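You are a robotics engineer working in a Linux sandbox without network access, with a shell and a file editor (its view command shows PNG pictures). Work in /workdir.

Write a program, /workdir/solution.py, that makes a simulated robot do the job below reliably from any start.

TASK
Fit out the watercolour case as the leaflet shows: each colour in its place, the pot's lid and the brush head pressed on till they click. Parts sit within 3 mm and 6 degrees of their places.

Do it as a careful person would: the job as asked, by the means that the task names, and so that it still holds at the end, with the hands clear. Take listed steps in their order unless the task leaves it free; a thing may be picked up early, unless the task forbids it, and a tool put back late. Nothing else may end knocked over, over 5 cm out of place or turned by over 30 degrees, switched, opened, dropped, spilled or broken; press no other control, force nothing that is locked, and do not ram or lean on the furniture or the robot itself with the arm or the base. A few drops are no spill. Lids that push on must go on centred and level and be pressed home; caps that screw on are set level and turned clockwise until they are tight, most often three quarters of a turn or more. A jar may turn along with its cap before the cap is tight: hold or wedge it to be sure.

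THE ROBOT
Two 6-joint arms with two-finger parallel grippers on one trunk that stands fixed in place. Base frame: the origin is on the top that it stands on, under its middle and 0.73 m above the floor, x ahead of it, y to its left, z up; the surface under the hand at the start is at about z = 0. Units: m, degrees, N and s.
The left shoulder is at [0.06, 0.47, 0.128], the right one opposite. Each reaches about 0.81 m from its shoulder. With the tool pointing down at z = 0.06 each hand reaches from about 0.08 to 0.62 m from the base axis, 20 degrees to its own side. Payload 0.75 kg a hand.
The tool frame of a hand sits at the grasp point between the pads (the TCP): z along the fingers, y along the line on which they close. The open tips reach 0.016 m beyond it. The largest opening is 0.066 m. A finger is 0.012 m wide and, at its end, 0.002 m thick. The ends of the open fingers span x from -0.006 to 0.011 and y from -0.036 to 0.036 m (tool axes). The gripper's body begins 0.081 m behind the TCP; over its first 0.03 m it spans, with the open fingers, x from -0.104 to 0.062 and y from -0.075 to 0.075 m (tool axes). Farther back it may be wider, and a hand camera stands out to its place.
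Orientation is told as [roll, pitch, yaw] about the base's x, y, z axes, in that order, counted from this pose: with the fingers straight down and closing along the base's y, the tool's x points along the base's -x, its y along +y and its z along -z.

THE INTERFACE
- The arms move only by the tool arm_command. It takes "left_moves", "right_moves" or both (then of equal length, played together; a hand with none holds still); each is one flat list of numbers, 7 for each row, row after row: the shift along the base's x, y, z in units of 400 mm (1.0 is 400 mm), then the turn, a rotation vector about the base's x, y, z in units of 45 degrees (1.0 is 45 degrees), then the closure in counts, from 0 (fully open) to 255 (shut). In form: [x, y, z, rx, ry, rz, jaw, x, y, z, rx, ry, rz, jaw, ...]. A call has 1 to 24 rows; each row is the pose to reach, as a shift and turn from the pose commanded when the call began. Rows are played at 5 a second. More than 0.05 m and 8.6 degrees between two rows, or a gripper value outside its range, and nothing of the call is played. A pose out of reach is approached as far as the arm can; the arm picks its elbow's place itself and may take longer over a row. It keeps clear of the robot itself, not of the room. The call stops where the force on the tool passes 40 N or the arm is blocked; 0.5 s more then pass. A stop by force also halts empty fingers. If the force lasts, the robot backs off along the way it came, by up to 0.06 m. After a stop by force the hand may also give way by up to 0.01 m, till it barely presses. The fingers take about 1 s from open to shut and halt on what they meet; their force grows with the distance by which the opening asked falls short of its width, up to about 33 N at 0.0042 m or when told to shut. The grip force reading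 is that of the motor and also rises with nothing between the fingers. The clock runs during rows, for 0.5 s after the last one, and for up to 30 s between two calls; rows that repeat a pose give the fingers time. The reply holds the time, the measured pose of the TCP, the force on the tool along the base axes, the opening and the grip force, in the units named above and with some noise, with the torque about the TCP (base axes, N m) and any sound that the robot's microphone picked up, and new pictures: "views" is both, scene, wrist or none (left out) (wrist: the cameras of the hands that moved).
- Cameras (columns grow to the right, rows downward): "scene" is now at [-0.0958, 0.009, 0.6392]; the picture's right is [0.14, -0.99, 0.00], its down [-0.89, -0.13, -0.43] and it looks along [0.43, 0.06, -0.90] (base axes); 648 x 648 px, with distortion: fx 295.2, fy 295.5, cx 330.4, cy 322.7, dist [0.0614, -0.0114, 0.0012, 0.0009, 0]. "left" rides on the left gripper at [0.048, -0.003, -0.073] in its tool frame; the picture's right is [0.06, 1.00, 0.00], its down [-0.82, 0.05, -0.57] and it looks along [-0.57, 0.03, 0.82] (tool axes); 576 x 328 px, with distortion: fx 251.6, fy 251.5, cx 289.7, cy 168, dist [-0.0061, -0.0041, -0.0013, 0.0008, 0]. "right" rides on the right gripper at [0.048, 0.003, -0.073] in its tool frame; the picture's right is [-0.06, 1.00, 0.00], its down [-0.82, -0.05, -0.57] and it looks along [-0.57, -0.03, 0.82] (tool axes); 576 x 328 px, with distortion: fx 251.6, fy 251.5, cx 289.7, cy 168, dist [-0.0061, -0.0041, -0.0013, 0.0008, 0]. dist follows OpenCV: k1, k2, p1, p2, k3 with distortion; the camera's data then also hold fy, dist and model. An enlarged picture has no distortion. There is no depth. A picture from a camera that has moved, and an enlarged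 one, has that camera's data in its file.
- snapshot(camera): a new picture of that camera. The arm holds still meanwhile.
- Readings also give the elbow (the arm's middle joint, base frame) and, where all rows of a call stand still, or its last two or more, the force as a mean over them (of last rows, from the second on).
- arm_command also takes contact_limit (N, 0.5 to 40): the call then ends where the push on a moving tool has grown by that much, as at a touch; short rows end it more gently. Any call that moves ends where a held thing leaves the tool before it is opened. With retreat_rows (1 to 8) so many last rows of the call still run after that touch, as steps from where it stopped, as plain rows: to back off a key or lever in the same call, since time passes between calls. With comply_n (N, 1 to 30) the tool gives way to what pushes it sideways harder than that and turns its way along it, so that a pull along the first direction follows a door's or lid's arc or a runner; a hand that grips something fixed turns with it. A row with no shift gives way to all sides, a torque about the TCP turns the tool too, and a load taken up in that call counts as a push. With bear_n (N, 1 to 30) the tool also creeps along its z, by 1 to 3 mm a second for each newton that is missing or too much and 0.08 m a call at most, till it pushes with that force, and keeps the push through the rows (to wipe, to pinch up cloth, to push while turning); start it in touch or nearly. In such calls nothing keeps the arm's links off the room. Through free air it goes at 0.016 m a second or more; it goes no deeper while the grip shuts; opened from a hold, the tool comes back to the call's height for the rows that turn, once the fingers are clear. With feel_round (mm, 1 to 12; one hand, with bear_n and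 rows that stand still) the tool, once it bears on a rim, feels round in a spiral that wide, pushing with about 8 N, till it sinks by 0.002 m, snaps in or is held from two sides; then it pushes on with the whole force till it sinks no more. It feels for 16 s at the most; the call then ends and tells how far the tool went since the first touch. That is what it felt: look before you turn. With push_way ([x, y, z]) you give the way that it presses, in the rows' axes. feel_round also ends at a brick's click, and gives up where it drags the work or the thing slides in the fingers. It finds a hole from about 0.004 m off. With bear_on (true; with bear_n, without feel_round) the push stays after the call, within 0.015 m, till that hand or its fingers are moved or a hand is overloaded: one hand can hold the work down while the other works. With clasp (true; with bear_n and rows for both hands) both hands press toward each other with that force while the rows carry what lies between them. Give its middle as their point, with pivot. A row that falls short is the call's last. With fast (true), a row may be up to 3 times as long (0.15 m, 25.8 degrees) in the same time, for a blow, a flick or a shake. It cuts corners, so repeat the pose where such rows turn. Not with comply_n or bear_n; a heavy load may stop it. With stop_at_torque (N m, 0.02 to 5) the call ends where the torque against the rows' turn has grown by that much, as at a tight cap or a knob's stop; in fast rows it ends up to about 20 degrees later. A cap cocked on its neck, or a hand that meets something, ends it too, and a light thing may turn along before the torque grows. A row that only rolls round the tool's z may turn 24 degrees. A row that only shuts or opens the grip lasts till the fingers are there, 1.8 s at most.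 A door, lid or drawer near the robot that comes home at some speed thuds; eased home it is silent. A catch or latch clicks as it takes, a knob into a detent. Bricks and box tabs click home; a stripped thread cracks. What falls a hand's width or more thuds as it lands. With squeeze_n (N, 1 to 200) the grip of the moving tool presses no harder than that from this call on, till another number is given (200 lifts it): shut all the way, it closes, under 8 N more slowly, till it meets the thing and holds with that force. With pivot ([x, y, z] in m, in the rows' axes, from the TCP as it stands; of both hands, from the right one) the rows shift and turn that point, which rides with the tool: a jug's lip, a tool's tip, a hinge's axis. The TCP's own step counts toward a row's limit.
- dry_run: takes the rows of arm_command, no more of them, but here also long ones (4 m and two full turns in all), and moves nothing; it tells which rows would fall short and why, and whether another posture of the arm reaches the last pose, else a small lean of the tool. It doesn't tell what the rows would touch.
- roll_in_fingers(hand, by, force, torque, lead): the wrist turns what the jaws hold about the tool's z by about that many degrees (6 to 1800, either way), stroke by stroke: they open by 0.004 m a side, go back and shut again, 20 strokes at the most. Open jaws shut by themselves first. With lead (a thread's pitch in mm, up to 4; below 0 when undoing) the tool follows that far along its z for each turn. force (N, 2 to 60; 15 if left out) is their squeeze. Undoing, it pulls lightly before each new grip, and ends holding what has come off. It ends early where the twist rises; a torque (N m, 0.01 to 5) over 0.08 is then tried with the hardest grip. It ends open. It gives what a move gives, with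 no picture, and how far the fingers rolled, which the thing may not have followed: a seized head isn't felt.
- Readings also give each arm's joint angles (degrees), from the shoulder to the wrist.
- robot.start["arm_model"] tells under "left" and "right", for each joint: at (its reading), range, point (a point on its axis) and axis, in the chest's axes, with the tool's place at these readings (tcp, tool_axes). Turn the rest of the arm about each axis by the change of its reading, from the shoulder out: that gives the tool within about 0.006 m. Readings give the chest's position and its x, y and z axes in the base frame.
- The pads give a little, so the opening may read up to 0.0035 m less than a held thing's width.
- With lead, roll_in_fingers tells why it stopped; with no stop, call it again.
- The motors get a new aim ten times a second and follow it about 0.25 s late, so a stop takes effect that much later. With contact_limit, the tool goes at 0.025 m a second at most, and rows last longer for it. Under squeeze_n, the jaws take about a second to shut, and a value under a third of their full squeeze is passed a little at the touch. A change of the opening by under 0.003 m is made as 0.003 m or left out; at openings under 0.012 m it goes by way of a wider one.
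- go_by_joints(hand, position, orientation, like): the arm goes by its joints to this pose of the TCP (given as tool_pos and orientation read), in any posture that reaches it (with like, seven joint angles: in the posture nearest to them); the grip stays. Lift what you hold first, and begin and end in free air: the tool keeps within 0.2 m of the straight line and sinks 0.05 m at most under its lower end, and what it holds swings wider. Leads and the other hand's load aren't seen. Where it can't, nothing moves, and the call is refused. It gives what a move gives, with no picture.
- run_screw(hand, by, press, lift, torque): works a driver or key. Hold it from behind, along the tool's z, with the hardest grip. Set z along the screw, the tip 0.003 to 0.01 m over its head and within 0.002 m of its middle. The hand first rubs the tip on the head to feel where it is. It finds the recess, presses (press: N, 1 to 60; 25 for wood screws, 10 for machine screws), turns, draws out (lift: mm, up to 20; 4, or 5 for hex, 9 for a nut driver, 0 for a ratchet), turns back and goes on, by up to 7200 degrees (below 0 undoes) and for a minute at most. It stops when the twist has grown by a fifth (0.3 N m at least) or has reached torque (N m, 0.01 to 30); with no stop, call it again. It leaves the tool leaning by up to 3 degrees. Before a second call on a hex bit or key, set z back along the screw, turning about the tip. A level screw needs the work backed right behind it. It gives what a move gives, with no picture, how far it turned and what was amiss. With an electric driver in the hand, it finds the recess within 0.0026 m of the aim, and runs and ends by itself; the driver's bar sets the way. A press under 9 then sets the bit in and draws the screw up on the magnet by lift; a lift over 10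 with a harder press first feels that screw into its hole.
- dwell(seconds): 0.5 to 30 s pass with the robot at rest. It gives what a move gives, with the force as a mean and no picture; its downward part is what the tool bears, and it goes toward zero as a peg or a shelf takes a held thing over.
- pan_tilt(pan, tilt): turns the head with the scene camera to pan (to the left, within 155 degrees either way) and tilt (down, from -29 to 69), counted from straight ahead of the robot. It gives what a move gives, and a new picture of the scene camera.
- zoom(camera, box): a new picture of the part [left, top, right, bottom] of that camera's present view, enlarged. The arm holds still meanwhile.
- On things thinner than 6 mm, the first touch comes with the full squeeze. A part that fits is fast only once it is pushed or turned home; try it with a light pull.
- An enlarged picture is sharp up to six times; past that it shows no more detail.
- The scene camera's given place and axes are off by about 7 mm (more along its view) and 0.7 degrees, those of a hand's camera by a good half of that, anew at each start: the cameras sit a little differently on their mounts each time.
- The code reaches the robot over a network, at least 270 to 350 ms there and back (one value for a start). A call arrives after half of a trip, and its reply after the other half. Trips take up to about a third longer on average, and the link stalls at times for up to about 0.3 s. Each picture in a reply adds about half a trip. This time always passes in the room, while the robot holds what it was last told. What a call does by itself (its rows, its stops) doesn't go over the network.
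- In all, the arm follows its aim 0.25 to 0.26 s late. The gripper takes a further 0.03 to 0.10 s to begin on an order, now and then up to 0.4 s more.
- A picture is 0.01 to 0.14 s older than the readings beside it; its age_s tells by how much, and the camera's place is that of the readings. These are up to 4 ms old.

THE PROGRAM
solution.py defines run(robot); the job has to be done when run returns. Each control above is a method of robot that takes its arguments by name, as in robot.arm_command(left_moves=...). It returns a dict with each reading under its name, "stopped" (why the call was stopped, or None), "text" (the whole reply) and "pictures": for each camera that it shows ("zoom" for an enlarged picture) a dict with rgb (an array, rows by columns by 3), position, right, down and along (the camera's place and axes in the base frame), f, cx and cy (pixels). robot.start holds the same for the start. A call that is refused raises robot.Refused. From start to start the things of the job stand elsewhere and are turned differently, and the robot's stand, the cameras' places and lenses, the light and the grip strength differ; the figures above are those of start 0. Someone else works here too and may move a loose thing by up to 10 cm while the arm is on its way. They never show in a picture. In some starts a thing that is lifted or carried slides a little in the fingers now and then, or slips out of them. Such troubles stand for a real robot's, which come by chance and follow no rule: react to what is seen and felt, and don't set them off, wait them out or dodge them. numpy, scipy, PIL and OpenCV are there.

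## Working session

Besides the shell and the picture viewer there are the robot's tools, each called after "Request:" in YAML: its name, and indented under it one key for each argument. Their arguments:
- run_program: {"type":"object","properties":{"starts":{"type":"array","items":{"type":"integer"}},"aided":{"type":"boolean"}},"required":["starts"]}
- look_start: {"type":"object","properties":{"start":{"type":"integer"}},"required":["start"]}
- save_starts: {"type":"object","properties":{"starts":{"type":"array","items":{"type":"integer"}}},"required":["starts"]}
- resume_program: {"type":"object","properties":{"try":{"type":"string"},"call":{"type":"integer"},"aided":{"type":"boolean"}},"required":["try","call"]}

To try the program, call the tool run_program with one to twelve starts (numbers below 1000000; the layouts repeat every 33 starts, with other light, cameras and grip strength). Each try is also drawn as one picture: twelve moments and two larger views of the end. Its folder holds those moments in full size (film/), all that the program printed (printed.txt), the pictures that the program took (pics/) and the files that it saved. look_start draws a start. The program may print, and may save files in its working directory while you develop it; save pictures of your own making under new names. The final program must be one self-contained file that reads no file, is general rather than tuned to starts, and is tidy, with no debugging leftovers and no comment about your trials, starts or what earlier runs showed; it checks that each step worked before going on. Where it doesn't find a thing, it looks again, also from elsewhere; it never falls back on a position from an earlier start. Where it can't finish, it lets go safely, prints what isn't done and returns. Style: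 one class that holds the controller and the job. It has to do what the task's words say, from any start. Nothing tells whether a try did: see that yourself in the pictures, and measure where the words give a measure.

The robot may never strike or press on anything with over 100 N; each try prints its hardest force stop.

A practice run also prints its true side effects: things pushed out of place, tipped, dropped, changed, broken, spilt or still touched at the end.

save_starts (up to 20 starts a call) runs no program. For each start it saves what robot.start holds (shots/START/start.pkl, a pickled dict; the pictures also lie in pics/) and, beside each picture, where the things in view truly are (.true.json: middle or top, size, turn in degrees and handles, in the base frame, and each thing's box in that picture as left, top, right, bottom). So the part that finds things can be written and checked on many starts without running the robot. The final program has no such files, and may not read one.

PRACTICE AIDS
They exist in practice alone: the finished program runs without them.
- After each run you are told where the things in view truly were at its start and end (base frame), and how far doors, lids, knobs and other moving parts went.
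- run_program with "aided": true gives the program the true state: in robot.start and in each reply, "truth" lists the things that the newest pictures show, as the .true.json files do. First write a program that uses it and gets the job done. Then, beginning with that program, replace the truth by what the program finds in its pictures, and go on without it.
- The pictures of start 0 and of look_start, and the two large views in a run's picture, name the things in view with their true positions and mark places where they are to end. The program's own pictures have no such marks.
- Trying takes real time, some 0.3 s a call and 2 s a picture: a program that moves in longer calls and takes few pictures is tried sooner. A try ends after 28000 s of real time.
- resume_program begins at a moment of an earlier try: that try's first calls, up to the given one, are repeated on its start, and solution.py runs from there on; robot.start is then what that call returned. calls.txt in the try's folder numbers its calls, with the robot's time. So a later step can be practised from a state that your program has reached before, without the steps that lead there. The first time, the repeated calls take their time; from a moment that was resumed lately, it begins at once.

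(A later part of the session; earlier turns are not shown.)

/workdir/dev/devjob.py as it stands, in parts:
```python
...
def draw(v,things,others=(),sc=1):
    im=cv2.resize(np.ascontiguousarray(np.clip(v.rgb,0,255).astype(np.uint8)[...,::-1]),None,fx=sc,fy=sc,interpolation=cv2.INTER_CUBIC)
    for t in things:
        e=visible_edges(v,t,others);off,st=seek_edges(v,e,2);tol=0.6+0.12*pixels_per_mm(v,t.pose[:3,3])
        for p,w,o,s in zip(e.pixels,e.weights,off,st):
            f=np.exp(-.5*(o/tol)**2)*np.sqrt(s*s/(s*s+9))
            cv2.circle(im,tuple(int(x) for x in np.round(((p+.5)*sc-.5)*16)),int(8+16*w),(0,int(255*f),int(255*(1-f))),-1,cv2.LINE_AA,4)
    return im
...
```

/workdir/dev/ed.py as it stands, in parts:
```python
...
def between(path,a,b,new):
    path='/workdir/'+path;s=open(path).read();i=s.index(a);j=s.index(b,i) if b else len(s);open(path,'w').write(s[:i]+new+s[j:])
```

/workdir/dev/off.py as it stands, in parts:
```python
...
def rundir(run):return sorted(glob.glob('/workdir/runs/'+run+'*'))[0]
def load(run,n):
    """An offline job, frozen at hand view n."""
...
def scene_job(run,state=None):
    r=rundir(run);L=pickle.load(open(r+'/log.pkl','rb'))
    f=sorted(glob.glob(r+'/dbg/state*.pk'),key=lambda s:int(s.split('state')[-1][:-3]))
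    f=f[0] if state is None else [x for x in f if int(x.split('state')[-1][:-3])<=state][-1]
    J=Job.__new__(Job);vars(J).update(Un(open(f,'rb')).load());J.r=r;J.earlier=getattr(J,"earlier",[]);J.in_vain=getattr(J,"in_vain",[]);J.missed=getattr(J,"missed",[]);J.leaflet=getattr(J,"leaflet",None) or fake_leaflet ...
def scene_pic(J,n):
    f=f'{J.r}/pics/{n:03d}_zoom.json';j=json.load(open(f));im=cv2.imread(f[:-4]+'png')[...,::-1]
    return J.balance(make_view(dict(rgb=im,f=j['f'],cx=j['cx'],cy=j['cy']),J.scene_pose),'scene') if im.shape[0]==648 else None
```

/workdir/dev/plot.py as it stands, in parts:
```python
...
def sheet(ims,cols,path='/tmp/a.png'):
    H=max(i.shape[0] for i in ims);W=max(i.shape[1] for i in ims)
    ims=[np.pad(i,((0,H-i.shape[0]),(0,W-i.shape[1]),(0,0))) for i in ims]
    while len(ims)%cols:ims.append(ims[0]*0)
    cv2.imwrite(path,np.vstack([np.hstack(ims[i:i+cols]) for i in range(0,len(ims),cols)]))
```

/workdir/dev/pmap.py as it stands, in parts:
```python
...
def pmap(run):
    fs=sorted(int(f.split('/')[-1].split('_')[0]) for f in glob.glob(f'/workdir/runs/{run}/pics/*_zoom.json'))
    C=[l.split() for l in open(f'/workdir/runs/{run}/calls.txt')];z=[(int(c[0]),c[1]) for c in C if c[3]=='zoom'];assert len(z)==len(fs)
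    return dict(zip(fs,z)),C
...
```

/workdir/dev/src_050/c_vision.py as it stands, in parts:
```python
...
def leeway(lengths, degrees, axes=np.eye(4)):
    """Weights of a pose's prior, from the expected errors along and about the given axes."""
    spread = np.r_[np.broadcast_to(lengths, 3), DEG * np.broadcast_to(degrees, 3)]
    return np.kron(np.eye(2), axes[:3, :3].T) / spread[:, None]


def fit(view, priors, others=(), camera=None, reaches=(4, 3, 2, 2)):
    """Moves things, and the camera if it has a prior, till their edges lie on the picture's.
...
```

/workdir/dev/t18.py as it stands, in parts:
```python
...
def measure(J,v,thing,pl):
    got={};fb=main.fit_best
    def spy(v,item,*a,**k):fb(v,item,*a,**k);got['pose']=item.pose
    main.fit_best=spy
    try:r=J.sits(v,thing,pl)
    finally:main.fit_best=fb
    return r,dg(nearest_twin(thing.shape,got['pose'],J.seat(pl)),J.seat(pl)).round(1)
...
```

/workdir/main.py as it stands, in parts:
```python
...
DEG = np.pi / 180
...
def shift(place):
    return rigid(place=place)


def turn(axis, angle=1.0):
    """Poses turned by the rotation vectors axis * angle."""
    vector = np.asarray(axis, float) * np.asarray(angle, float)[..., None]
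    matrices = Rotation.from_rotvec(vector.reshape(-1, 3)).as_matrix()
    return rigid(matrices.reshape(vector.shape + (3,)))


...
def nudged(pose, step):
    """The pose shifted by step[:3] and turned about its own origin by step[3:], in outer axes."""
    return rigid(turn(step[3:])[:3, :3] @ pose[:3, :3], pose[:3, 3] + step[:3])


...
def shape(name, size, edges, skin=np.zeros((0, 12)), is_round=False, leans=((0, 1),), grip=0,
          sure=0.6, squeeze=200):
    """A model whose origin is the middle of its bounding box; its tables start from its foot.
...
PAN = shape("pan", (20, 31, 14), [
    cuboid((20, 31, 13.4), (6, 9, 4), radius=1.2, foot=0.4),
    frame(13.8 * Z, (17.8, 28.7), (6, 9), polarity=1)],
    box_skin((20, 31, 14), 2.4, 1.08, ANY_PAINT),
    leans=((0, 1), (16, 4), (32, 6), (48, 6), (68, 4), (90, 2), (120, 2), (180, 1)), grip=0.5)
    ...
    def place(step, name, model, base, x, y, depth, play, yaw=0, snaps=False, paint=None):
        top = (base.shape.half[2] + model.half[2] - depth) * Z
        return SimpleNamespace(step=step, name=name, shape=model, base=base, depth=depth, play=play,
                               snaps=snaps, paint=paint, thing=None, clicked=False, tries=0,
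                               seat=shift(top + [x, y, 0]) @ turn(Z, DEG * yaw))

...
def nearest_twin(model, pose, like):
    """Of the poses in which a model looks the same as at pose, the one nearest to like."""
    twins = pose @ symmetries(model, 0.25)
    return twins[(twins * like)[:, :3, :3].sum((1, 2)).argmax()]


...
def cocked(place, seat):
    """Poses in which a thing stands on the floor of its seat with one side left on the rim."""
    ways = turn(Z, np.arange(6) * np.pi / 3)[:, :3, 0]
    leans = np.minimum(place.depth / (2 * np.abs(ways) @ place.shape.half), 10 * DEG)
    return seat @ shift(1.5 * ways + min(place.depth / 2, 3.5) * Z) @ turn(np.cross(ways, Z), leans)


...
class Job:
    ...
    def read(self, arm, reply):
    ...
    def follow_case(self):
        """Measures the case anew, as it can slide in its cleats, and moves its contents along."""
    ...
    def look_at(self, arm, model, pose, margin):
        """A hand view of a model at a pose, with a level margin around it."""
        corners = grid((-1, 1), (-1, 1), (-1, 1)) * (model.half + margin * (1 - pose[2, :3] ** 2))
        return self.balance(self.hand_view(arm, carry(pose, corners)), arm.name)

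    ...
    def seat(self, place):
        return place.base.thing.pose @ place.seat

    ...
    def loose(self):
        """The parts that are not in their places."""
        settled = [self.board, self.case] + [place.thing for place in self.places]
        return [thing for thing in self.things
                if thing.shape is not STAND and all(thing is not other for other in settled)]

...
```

View /tmp/a.png

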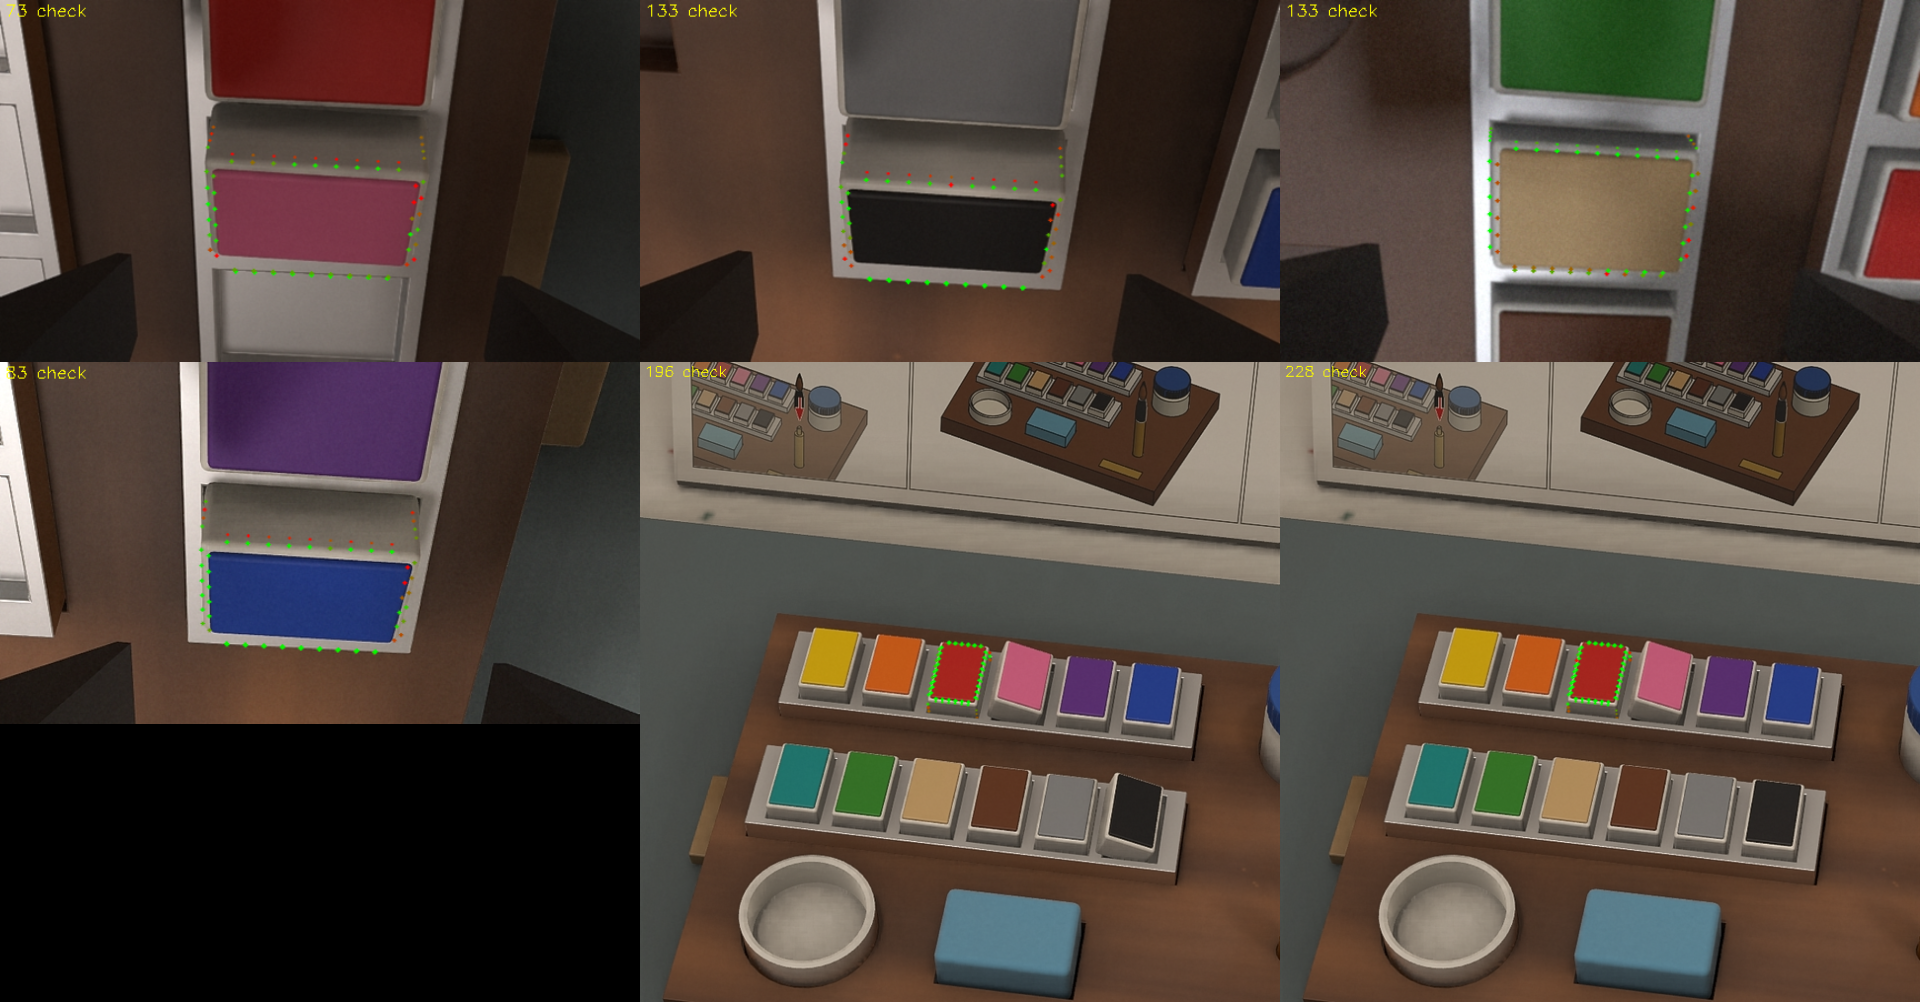

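```bash
cd /workdir/dev; grep -l "sits" *.py; sed -n '/^def fit_best/,/^def /p;/^def fit(/,/^def /p;/^def leeway/,/^def /p' ../src/c_vision.py; sed -n '/^def places_in/,$p' ../src/b_shapes.py; cat pmap.py
```

```text
devjob.py
main_036.py
main_043.py
old_main.py
sol_037.py
sol_044.py
t18.py
t25.py
def leeway(lengths, degrees, axes=np.eye(4)):
    """Weights of a pose's prior, from the expected errors along and about the given axes."""
    spread = np.r_[np.broadcast_to(lengths, 3), DEG * np.broadcast_to(degrees, 3)]
    return np.kron(np.eye(2), axes[:3, :3].T) / spread[:, None]


def fit(view, priors, others=(), camera=None, reaches=(4, 3, 2, 2)):
def fit(view, priors, others=(), camera=None, reaches=(4, 3, 2, 2)):
    """Moves things, and the camera if it has a prior, till their edges lie on the picture's.

    priors is a list of (thing, leeway); a thing whose leeway is None stays. Each thing gets
    .match, the share of its visible edges that were found, and .share, the share in sight.
    Returns the summed weight of the edges found.
    """
    things = [thing for thing, _ in priors]
    loose = [(item, prior, item.pose) for item, prior in [*priors, (view, camera)]
             if prior is not None]
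    for reach in reaches:
        slopes, offsets, weights = [], [], []
        for thing in things:
            edges = visible_edges(view, thing, others)
            offset, strength = seek_edges(view, edges, reach)
            local = (edges.points - view.pose[:3, 3]) @ view.pose[:3, :3]
            pull = np.column_stack([edges.normals, -(edges.normals * local[:, :2]).sum(1) / local[:, 2]])
            pull = spin(view.pose, pull * view.f / local[:, 2:])
            slopes.append(np.hstack([
                np.hstack([pull, np.cross(edges.points - item.pose[:3, 3], pull)])
                * ((item is thing) - (item is view)) for item, _, _ in loose]))
            offsets.append(offset)
            weights.append(edges.weights * strength ** 2 / (strength ** 2 + 2))
        slopes, offsets, weights = np.vstack(slopes), np.hstack(offsets), np.hstack(weights)
        held = np.zeros((slopes.shape[1],) * 2)
        for i, (_, prior, _) in enumerate(loose):
            held[6 * i:6 * i + 6, 6 * i:6 * i + 6] = prior.T @ prior
        drift = np.hstack([gap(item.pose, start) for item, _, start in loose])
        step = np.zeros(len(drift))
        for scale in (0.5 * reach, 0.3 * reach, 0.2 * reach, 0.2 * reach):
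            robust = slopes.T * weights / (1 + ((offsets - slopes @ step) / scale) ** 2)
            step = np.linalg.solve(robust @ slopes + held, robust @ offsets - held @ drift)
        for i, (item, _, _) in enumerate(loose):
            item.pose = nudged(item.pose, step[6 * i:6 * i + 6])
    evidence = 0
    for thing in things:
        edges = visible_edges(view, thing, others)
        tolerance = 0.6 + 0.12 * pixels_per_mm(view, thing.pose[:3, 3])
        offset, strength = seek_edges(view, edges, 2)
        found = np.exp(-0.5 * (offset / tolerance) ** 2) * np.sqrt(strength ** 2 / (strength ** 2 + 9))
        dx, dy = (edges.pixels - project(view, thing.pose[:3, 3])).T
        sector = (np.arctan2(dy, dx) * 4 / np.pi + 4).astype(int)
        totals, hits = (np.bincount(sector, edges.weights * part) + 1e-9 for part in (1, found))
        all_round = np.exp(totals @ np.log(0.04 + 0.96 * hits / totals) / (totals.sum() + 1e-9))
        thing.match = all_round * totals.sum() / (totals.sum() + 0.06 * thing.shape.edges[:, 15].sum())
        thing.share = edges.share
        evidence += hits.sum()
    return evidence


def fit_best(view, item, starts, priors, others=(), camera=None):
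def fit_best(view, item, starts, priors, others=(), camera=None):
    """Fits with an item (a thing or the view) at each of several starts, and keeps the best."""
    items = [view] + [thing for thing, _ in priors]
    prior = next(prior for other, prior in [*priors, (view, camera)] if other is item)
    expected, poses, results = item.pose, [other.pose for other in items], []
    for start in starts:
        for other, pose in zip(items, poses):
            other.pose = start if other is item else pose
        evidence = fit(view, priors, others, camera, (5, 4, 3, 2, 2))
        surprise = np.log1p(np.sum((prior @ gap(item.pose, expected)) ** 2) / 4)
        results.append((evidence - 3 * surprise, [dict(vars(other)) for other in items]))
    for other, state in zip(items, max(results, key=lambda result: result[0])[1]):
        vars(other).update(state)


def colour_fit(view, model, poses, others=()):
def places_in(case):
    """The places, each with its step in the leaflet.

    A part sinks by depth into the seat on its base, where it has some play.
    """
    def place(step, name, model, base, x, y, depth, play, yaw=0, snaps=False, paint=None):
        top = (base.shape.half[2] + model.half[2] - depth) * Z
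        return SimpleNamespace(step=step, name=name, shape=model, base=base, depth=depth, play=play,
                               snaps=snaps, paint=paint, thing=None, clicked=False, tries=0,
                               seat=shift(top + [x, y, 0]) @ turn(Z, DEG * yaw))

    root = SimpleNamespace(shape=CASE, thing=case)
    carriers = [place(2, row + " carrier", CARRIER, root, x, 38.2, 4.2, 1.1, 90)
                for row, x in (("far", 60.8), ("near", 0.7))]
    pans = [place(3 + i // 6, name + " pan", PAN, carriers[i // 6], (2.5 - i % 6) * CELL_PITCH, 0,
                  CELL_DEPTH, 0.8, paint=i) for i, name in enumerate(PAINTS)]
    dish = place(5, "dish", DISH, root, -57.7, 88.5, 6.2, 0.8)
    block = place(5, "block", BLOCK, root, -57.8, 12.1, 6.5, 1.1, 90)
    pot = place(6, "pot", POT, root, 52.7, -92.5, 11.5, 0.55)
    lid = place(7, "lid", LID, pot, 0, 0, 8.4, 0.6, snaps=True)
    handle = place(8, "brush handle", HANDLE, root, -42.6, -92.6, 16.4, 0.3)
    head = place(9, "brush head", HEAD, handle, 0, 0, 11, 0.4, snaps=True)
    return [*carriers, *pans, dish, block, pot, lid, handle, head]
import sys,glob
def pmap(run):
    fs=sorted(int(f.split('/')[-1].split('_')[0]) for f in glob.glob(f'/workdir/runs/{run}/pics/*_zoom.json'))
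    C=[l.split() for l in open(f'/workdir/runs/{run}/calls.txt')];z=[(int(c[0]),c[1]) for c in C if c[3]=='zoom'];assert len(z)==len(fs)
    return dict(zip(fs,z)),C
if __name__=='__main__':
    m,C=pmap(sys.argv[1]);a,b=int(sys.argv[2]),int(sys.argv[3]);inv={v[0]:k for k,v in m.items()};t=0
    for c in C:
        if m[a][0]<=int(c[0])<=m[b][0]:print(c[0],'%.1f'%(float(c[1])-t),c[3][:3],inv.get(int(c[0]),''),end=' | ')
        t=float(c[1])
```

```bash
cd /workdir/dev; cat t25.py | cut -c1-240; cat t18.py | cut -c1-240; cat endpics.py | cut -c1-240
```

```text
from off import *
import re,main,main_043
res={};held=[]
for r in sorted(sum([glob.glob(f'/workdir/runs/{p}_start*') for p in sys.argv[1:]],[])):
    run=os.path.basename(r);L=open(r+'/log.txt').readlines()
    for i,l in enumerate(L):
        m=re.match(r'(\d+) \d+s   plunge (\w+)',l)
        if m:
            n=int(m[1]);J=load(run,n)
            if J.p['held'] in('dish','block'):
                old=np.array(re.search(r'reg \S+ \S+ \[(.*?)\]',L[i-1])[1].split(),float)
                pl=next(p for p in J.places if p.name==J.p['held']);J.register(J.arm,pl);T=J.tool(J.arm);new=dg(T,inverse(J.arm.drift)@T);held.append(new-old)
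                if np.abs(new-old)[:3].max()>.7:print(run[-7:],n,pl.name,m[2],old[:3],new[:3])
        m=re.match(r'(\d+) \d+s CHECK (dish|block) (\w+)',l)
        if not m:continue
        n=int(m[1]);line=f'{run[-7:]} {n} {m[2]:5} {m[3]:5}'
        J=load(run,n-1);pl=next(p for p in J.places if p.name==m[2]);J.register(J.arm,pl)
        K=load(run,n);pl=next(p for p in K.places if p.name==m[2]);K.view.pose=J.arm.drift@inverse(K.p['drift'])@K.view.pose
        t=nearest(K,m[2]);got={};fb=main.fit_best
        def spy(v,item,*a,**k):fb(v,item,*a,**k);got['pose']=item.pose
        main.fit_best=spy;ok=K.sits(K.look_at(),t,pl);main.fit_best=fb
        off=dg(nearest_twin(t.shape,got['pose'],K.seat(pl)),K.seat(pl));res.setdefault(m[2],[]).append(np.r_[off,ok])
        line+=f' | {int(ok)} {off[:5].round(1)}'
        if 'False' in l or '| 0' in line:print(line,flush=True)
for k,v in res.items():v=np.array(v);print(k,len(v),'ok',v[:,6].sum(),'mean',v[:,:5].mean(0).round(2),'sd',v[:,:5].std(0).round(2))
print(len(held),np.mean(held,0),np.std(held,0))
from off import *
import main,re
def measure(J,v,thing,pl):
    got={};fb=main.fit_best
    def spy(v,item,*a,**k):fb(v,item,*a,**k);got['pose']=item.pose
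    main.fit_best=spy
    try:r=J.sits(v,thing,pl)
    finally:main.fit_best=fb
    return r,dg(nearest_twin(thing.shape,got['pose'],J.seat(pl)),J.seat(pl)).round(1)
if __name__=='__main__':
  tot=0
  for run in sorted(sum([glob.glob(f'../runs/{a}*') for a in sys.argv[1:]],[])):
    run=run[8:];log=open(rundir(run)+'/log.txt').read()
    for n,name,res,rest in re.findall(r'^(\d+) \d+s CHECK (.*?) (True|False) (.*)',log,re.M):
        J=load(run,int(n));pl=[x for x in J.places if x.name==name][0];seat=J.seat(pl)
        t=min([t for t in J.things if t.shape is pl.shape],key=lambda t:np.linalg.norm((t.pose-seat)[:3,3]));t.paints=np.zeros((2,12))
        r,e=measure(J,J.look_at(),t,pl);tot+=1
        if str(r)!=res or not r:print(run,n,name,res,rest[:42],'->',r,round(t.match,2),e)
    J=scene_job(run,99999)
    for pl in J.places:
        if not pl.thing:
            c=[t for t in J.loose() if t.shape is pl.shape]
            if c and pl.base.thing and 'REVIEW' in log:pl.thing=c[0];c[0].pose=J.seat(pl)
    names=re.findall(r'^\d+ \d+s REVIEW (.*?) (True|False) (.*)',log,re.M)
    if not names:continue
    pics=sorted(int(f.split('_')[0]) for f in os.listdir(J.r+'/pics') if f.endswith('zoom.png'))
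    V=[v for v in (scene_pic(J,n) for n in pics[-24:]) if v is not None][-16:]
    for (name,res,rest),v in zip(names[-16:],V):
        pl=[x for x in J.places if x.name==name][0];r,e=measure(J,v,pl.thing,pl);tot+=1
        if str(r)!=res or not r or name=='dish':print(run,'REVIEW',name,res,rest[:42],'->',r,round(pl.thing.match,2),e)
  print(tot)
"""Montage of the closing scene zooms of runs."""
import sys,glob,json,cv2,os,numpy as np
from plot import sheet
ims=[]
for r in sorted(sum([glob.glob(f'/workdir/runs/{p}*') for p in sys.argv[1:]],[])):
    F=sorted(glob.glob(r+'/pics/*_zoom.json'),key=lambda f:int(os.path.basename(f).split('_')[0]))
    S=[f for f in F[-60:] if json.load(open(f))['position'][2]>0.55]
    im=cv2.resize(cv2.imread(S[-3][:-4]+'png'),(440,440),interpolation=cv2.INTER_AREA)
    cv2.putText(im,os.path.basename(r),(5,15),0,.5,(0,0,255));ims.append(im)
sheet(ims,4)
```

```bash
cd /workdir/dev; cat > t33.py <<'P'
from off import *
import main,re
from t18 import measure
from pmap import pmap
def cases(run,shape=PAN):
    log=open(rundir(run)+'/log.txt').read()
    for n,name,res,rest in re.findall(r'^(\d+) \d+s CHECK (.*?) (True|False) (.*)',log,re.M):
        J=load(run,int(n));pl=[x for x in J.places if x.name==name][0];seat=J.seat(pl)
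        if shape and pl.shape is not shape:continue
        t=min([t for t in J.things if t.shape is pl.shape],key=lambda t:np.linalg.norm((t.pose-seat)[:3,3]));t.paints=np.zeros((2,12))
        yield 'H'+n,J,J.look_at(),t,pl,res,rest
    names=re.findall(r'^(\d+) \d+s REVIEW (.*?) (True|False) (.*)',log,re.M)
    m,C=pmap(run);inv={v[0]:k for k,v in m.items()};r=rundir(run)
    sc=[c for c in sorted(inv) if json.load(open(f'{r}/pics/{inv[c]:03d}_zoom.json'))['position'][2]>.55]
    groups=np.split(np.array(sc),np.flatnonzero(np.diff(sc)>1)+1);groups=[g for g in groups if len(g)==17]
    for k,g in enumerate(groups):
        J=scene_job(run,g[0])
        for pl in J.places:
            if not pl.thing:
                c=[t for t in J.loose() if t.shape is pl.shape]
                pl.thing=c[0];c[0].pose=J.seat(pl)
        J.scene_view=lambda *a:scene_pic(J,inv[g[0]]);J.follow_case();del J.scene_view
        for (n,name,res,rest),c in zip(names[16*k:16*k+16],g[1:]):
            pl=[x for x in J.places if x.name==name][0]
            if shape and pl.shape is not shape:continue
            yield 'S'+n,J,scene_pic(J,inv[c]),pl.thing,pl,res,rest
if __name__=='__main__':
    out={'H':[],'S':[]}
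    for run in sorted(sum([glob.glob(f'../runs/{a}*') for a in sys.argv[1:]],[])):
        run=run[8:]
        for n,J,v,t,pl,res,rest in cases(run,None if os.environ.get('ALL') else PAN):
            r,e=measure(J,v,t,pl);t.pose=J.seat(pl)
            if r:out[n[0]].append(np.r_[t.match,e])
            if str(r)!=res or not r or t.match<.66:print(run,n,pl.name,res,rest[:40].split(']')[0],'->',r,round(t.match,2),e,flush=True)
    for k,v in out.items():v=np.array(v);print(k,len(v),'min match %.2f'%v[:,0].min(),'sd',v[:,1:].std(0),'max',np.abs(v[:,1:]).max(0))
P
cd /workdir; PYTHONPATH=dev python3 - <<'P'
from ed import *
between('src/d_gripper.py','def cocked(','def solid','''def cocked(place, seat):
    """Poses in which a thing stands on the floor of its seat with one side left on the rim."""
    half, is_round = place.shape.half, place.shape.is_round
    ways = turn(Z, DEG * np.arange(0, 360, 60 if is_round else 90))[:, :3, 0]
    leans = np.minimum(place.depth / (2 * np.abs(ways) @ half), DEG * (10 if is_round else 20))
    slide = 1.5 if is_round else half[2] * leans[:, None]
    return seat @ shift(slide * ways + min(place.depth / 2, 3.5) * Z) @ turn(np.cross(ways, Z), leans)


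''')
P
sed -i 's/^CELL_DEPTH.*/&/' src/b_shapes.py; grep -n "CELL_DEPTH" src/b_shapes.py | head -2; cd dev; time python3 t33.py 051_start60 050_start58 050_start53
```

```text
144:CELL_PITCH, CELL_DEPTH = 26.0, 4.5
165:    *[pocket(((i - 2.5) * CELL_PITCH, 0, 12), (21.6, 32.8), CELL_DEPTH, (3, 4)) for i in range(6)]],
050_start53 H106 beige pan False 0.68 [ 0.2  1.3  3.2  4.1  0.1 -0.2 -> False 0.68 [ 0.2  1.3  3.2  4.1  0.1 -0.2]
050_start53 H133 beige pan True 0.60 [-0.7  0.6  1.6  1.   0.7 -0.1 -> True 0.6 [-0.7  0.6  1.6  1.   0.7 -0.1]
050_start58 H194 blue pan False 0.45 [ 0.1 -0.2  0.6  1.  -0.6  1.4 -> False 0.45 [ 0.1 -0.2  0.6  1.  -0.6  1.4]
050_start58 H202 blue pan False 0.80 [-0.2 -1.2  0.9  8.2  1.4 -0.1 -> False 0.8 [-0.2 -1.2  0.9  8.2  1.4 -0.1]
050_start58 S181 blue pan False 0.47 [ 0.5 -1.5  0.1  0.5  0.  -2.1 -> False 0.47 [ 0.5 -1.5  0.1  0.5  0.  -2.1]
051_start60 H73 pink pan True 0.58 [ 0.1 -0.3  1.4  0.5 -0.6  0.4 -> True 0.58 [ 0.1 -0.3  1.4  0.5 -0.6  0.4]
051_start60 H110 beige pan True 0.63 [ 0.2  0.5  0.3 -0.4  0.4 -0.6 -> True 0.63 [ 0.2  0.5  0.3 -0.4  0.4 -0.6]
051_start60 H133 black pan True 0.61 [-0.1 -0.7  1.7  0.5 -0.5  0.3 -> True 0.61 [-0.1 -0.7  1.7  0.5 -0.5  0.3]
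051_start60 H211 black pan False 0.66 [-0.   1.4  0.9 14.9  0.2  0.6 -> False 0.66 [-0.   1.4  0.9 14.9  0.2  0.6]
051_start60 H219 black pan False 0.82 [-0.1  2.   2.1 20.9  0.8 -0.  -> False 0.82 [-0.1  2.   2.1 20.9  0.8 -0. ]
051_start60 H243 pink pan False 0.56 [ 1.   0.4  3.2  5.2 -3.5  0.7 -> False 0.56 [ 1.   0.4  3.2  5.2 -3.5  0.7]
051_start60 H251 pink pan False 0.72 [ 0.   1.5  2.2 16.2  0.2  0.  -> False 0.72 [ 0.   1.5  2.2 16.2  0.2  0. ]
051_start60 S196 pink pan True 0.55 [ 0.6  0.3 -0.1  0.6 -0.1 -0.7 -> False 0.61 [-0.8  0.9  2.  10.1 -0.6 -0.3]
051_start60 S204 black pan False 0.54 [-0.7 -1.3  2.3 -3.8  5.8  0.4 -> False 0.54 [-0.7 -1.3  2.3 -3.8  5.8  0.4]
051_start60 S228 pink pan False 0.62 [-0.8  0.9  2.  10.7 -0.6 -0.3 -> False 0.62 [-0.8  0.9  2.  10.7 -0.6 -0.3]
H 39 min match 0.58 sd [0.29 0.51 0.66 0.47 0.3  0.26] max [0.7 1.3 1.7 1.  0.8 0.7]
S 68 min match 0.70 sd [0.38 0.52 0.14 0.19 0.5  0.33] max [1.4 1.  0.5 0.5 1.8 1. ]
real	0m14.903s
user	0m14.220s
sys	0m0.173s
```

```bash
cd /workdir; ./build.sh; sed -n '/^PAN = /,/^[A-Z]* = /p;/^def matches/,/^def /p' src/b_shapes.py src/c_vision.py; cd dev; cat > t34.py <<'P'
from t33 import *
ims=[]
for run,ns in(('051_start60',('H73','H133','S196','S204','H110','H243','H60')),('050_start58',('H83','H194','S181')),('050_start53',('H133',))):
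    for n,J,v,t,pl,res,rest in cases(run):
        if n not in ns:continue
        seat=nearest_twin(PAN,J.seat(pl),t.pose);R=[]
        for w in(1,-1):
          for tilt in(0,8,14,20,26):
            for dy in(-2,0,2,4):
              for dz in(0,2,4):
                t.pose=nudged(seat,np.r_[0,w*dy,dz,w*tilt*DEG,0,0]);ev=fit(v,[(t,leeway((2,2,1),(1.5,1.5,3)))],J.things,reaches=(5,4,3,2,2));R.append((ev,t.match,dg(t.pose,seat),t.pose))
        R.sort(key=lambda r:-r[0]);flat=next(r for r in R if abs(r[2][3])<3)
        print(run,n,pl.name,'best %.1f %.2f'%R[0][:2],R[0][2].round(1),'flat %.1f %.2f'%flat[:2],flat[2].round(1));t.pose=R[0][3]
        if n[0]=='H':ims.append(draw(v,[t],J.things))
        t.pose=seat
sheet(ims,3)
P
python3 t34.py
```

```text
PAN = shape("pan", (20, 31, 14), [
    cuboid((20, 31, 13.4), (6, 9, 4), radius=1.2, foot=0.4),
    frame(13.8 * Z, (17.8, 28.7), (6, 9), polarity=1)],
    box_skin((20, 31, 14), 2.4, 1.08, ANY_PAINT),
    leans=((0, 1), (16, 4), (32, 6), (48, 6), (68, 4), (90, 2), (120, 2), (180, 1)), grip=0.5)
CARRIER = shape("carrier", (166, 38, 12), [
def matches(view, thing, extent, turns=((0, 0, 0),), depths=(0,), others=(), count=1):
    """The best poses of a thing when moved across and along the line of sight, and by turns (degrees)."""
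    edges = visible_edges(view, thing, others)
    if len(edges.points) < 8:
        return thing.pose[None]
    middle = edges.points.mean(0)
    ray = unit(middle - view.pose[:3, 3])
    across = unit(np.cross(view.pose[:3, 1], ray))
    plane = rigid(np.column_stack([across, np.cross(ray, across), ray]), middle)
    poses = all_pairs(shift(middle + np.outer(depths, ray)), turn(turns, DEG) @ shift(-middle) @ thing.pose)
    cell = max(1.2 / pixels_per_mm(view, middle), extent / 30)
    scores, shifts = search(view, thing.shape.edges[edges.rows], poses, plane, extent, cell, 64)
    best = scores.max(0)
    peaks = np.argwhere(best == cv2.dilate(best, np.ones((5, 5))))
    peaks = peaks[np.argsort(-best[tuple(peaks.T)])[:count]]
    return np.array([shift(shifts[i, j]) @ poses[scores[:, i, j].argmax()] for i, j in peaks])


def best_of(things):
051_start60 H60 red pan best 45.8 0.79 [-0.1  0.8 -0.2 -0.6 -0.   0.3] flat 45.8 0.79 [-0.1  0.8 -0.2 -0.6 -0.   0.3]
051_start60 H73 pink pan best 45.4 0.79 [ 0.1  2.3  2.3 17.5 -0.2 -0.7] flat 38.2 0.54 [ 0.2  1.3  3.4  2.8 -0.2  0.1]
051_start60 H110 beige pan best 40.6 0.61 [  0.1  -2.3   0.4 -19.9   0.3  -0.3] flat 38.4 0.65 [ 0.1  0.8  1.1  0.1  0.1 -0.5]
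051_start60 H133 black pan best 42.9 0.77 [-0.   1.7  2.  16.5 -0.  -0.3] flat 38.4 0.63 [ 0.2  1.   3.7  1.6 -1.1  0.9]
051_start60 H243 pink pan best 49.2 0.76 [ 0.3  0.9  2.1 16.2  0.8 -0. ] flat 37.9 0.57 [0.8 0.1 4.  0.6 0.4 1. ]
051_start60 S196 pink pan best 46.9 0.78 [-0.7  1.6  1.9 15.3 -1.2 -0.3] flat 39.4 0.55 [-1.1 -0.3  3.7  1.  -0.4  0.1]
051_start60 S204 black pan best 50.7 0.80 [-1.8  1.   3.7 18.7 -0.1 -0. ] flat 37.8 0.55 [-0.9 -1.4  3.8 -1.3 -0.  -0.4]
050_start58 H83 blue pan best 51.7 0.79 [-0.3  1.3  2.8 15.2  0.6 -0.8] flat 45.4 0.65 [-0.   0.4  3.5  2.3 -0.2  0.3]
050_start58 H194 blue pan best 37.1 0.72 [ 0.3 -0.1  1.7 14.   0.7 -0.4] flat 28.2 0.48 [ 1.1  4.4  4.4 -0.5 -0.1  0.3]
050_start58 S181 blue pan best 42.0 0.67 [-2.2  0.2  3.5 14.9 -0.9 -0.5] flat 33.3 0.47 [ 0.7 -1.2  4.1  0.2 -0.  -0.3]
050_start53 H133 beige pan best 43.4 0.64 [  0.   -1.1   5.7 -19.3  -0.7   0. ] flat 36.8 0.55 [ 0.3  2.3  5.7 -1.3 -0.9  0. ]
```

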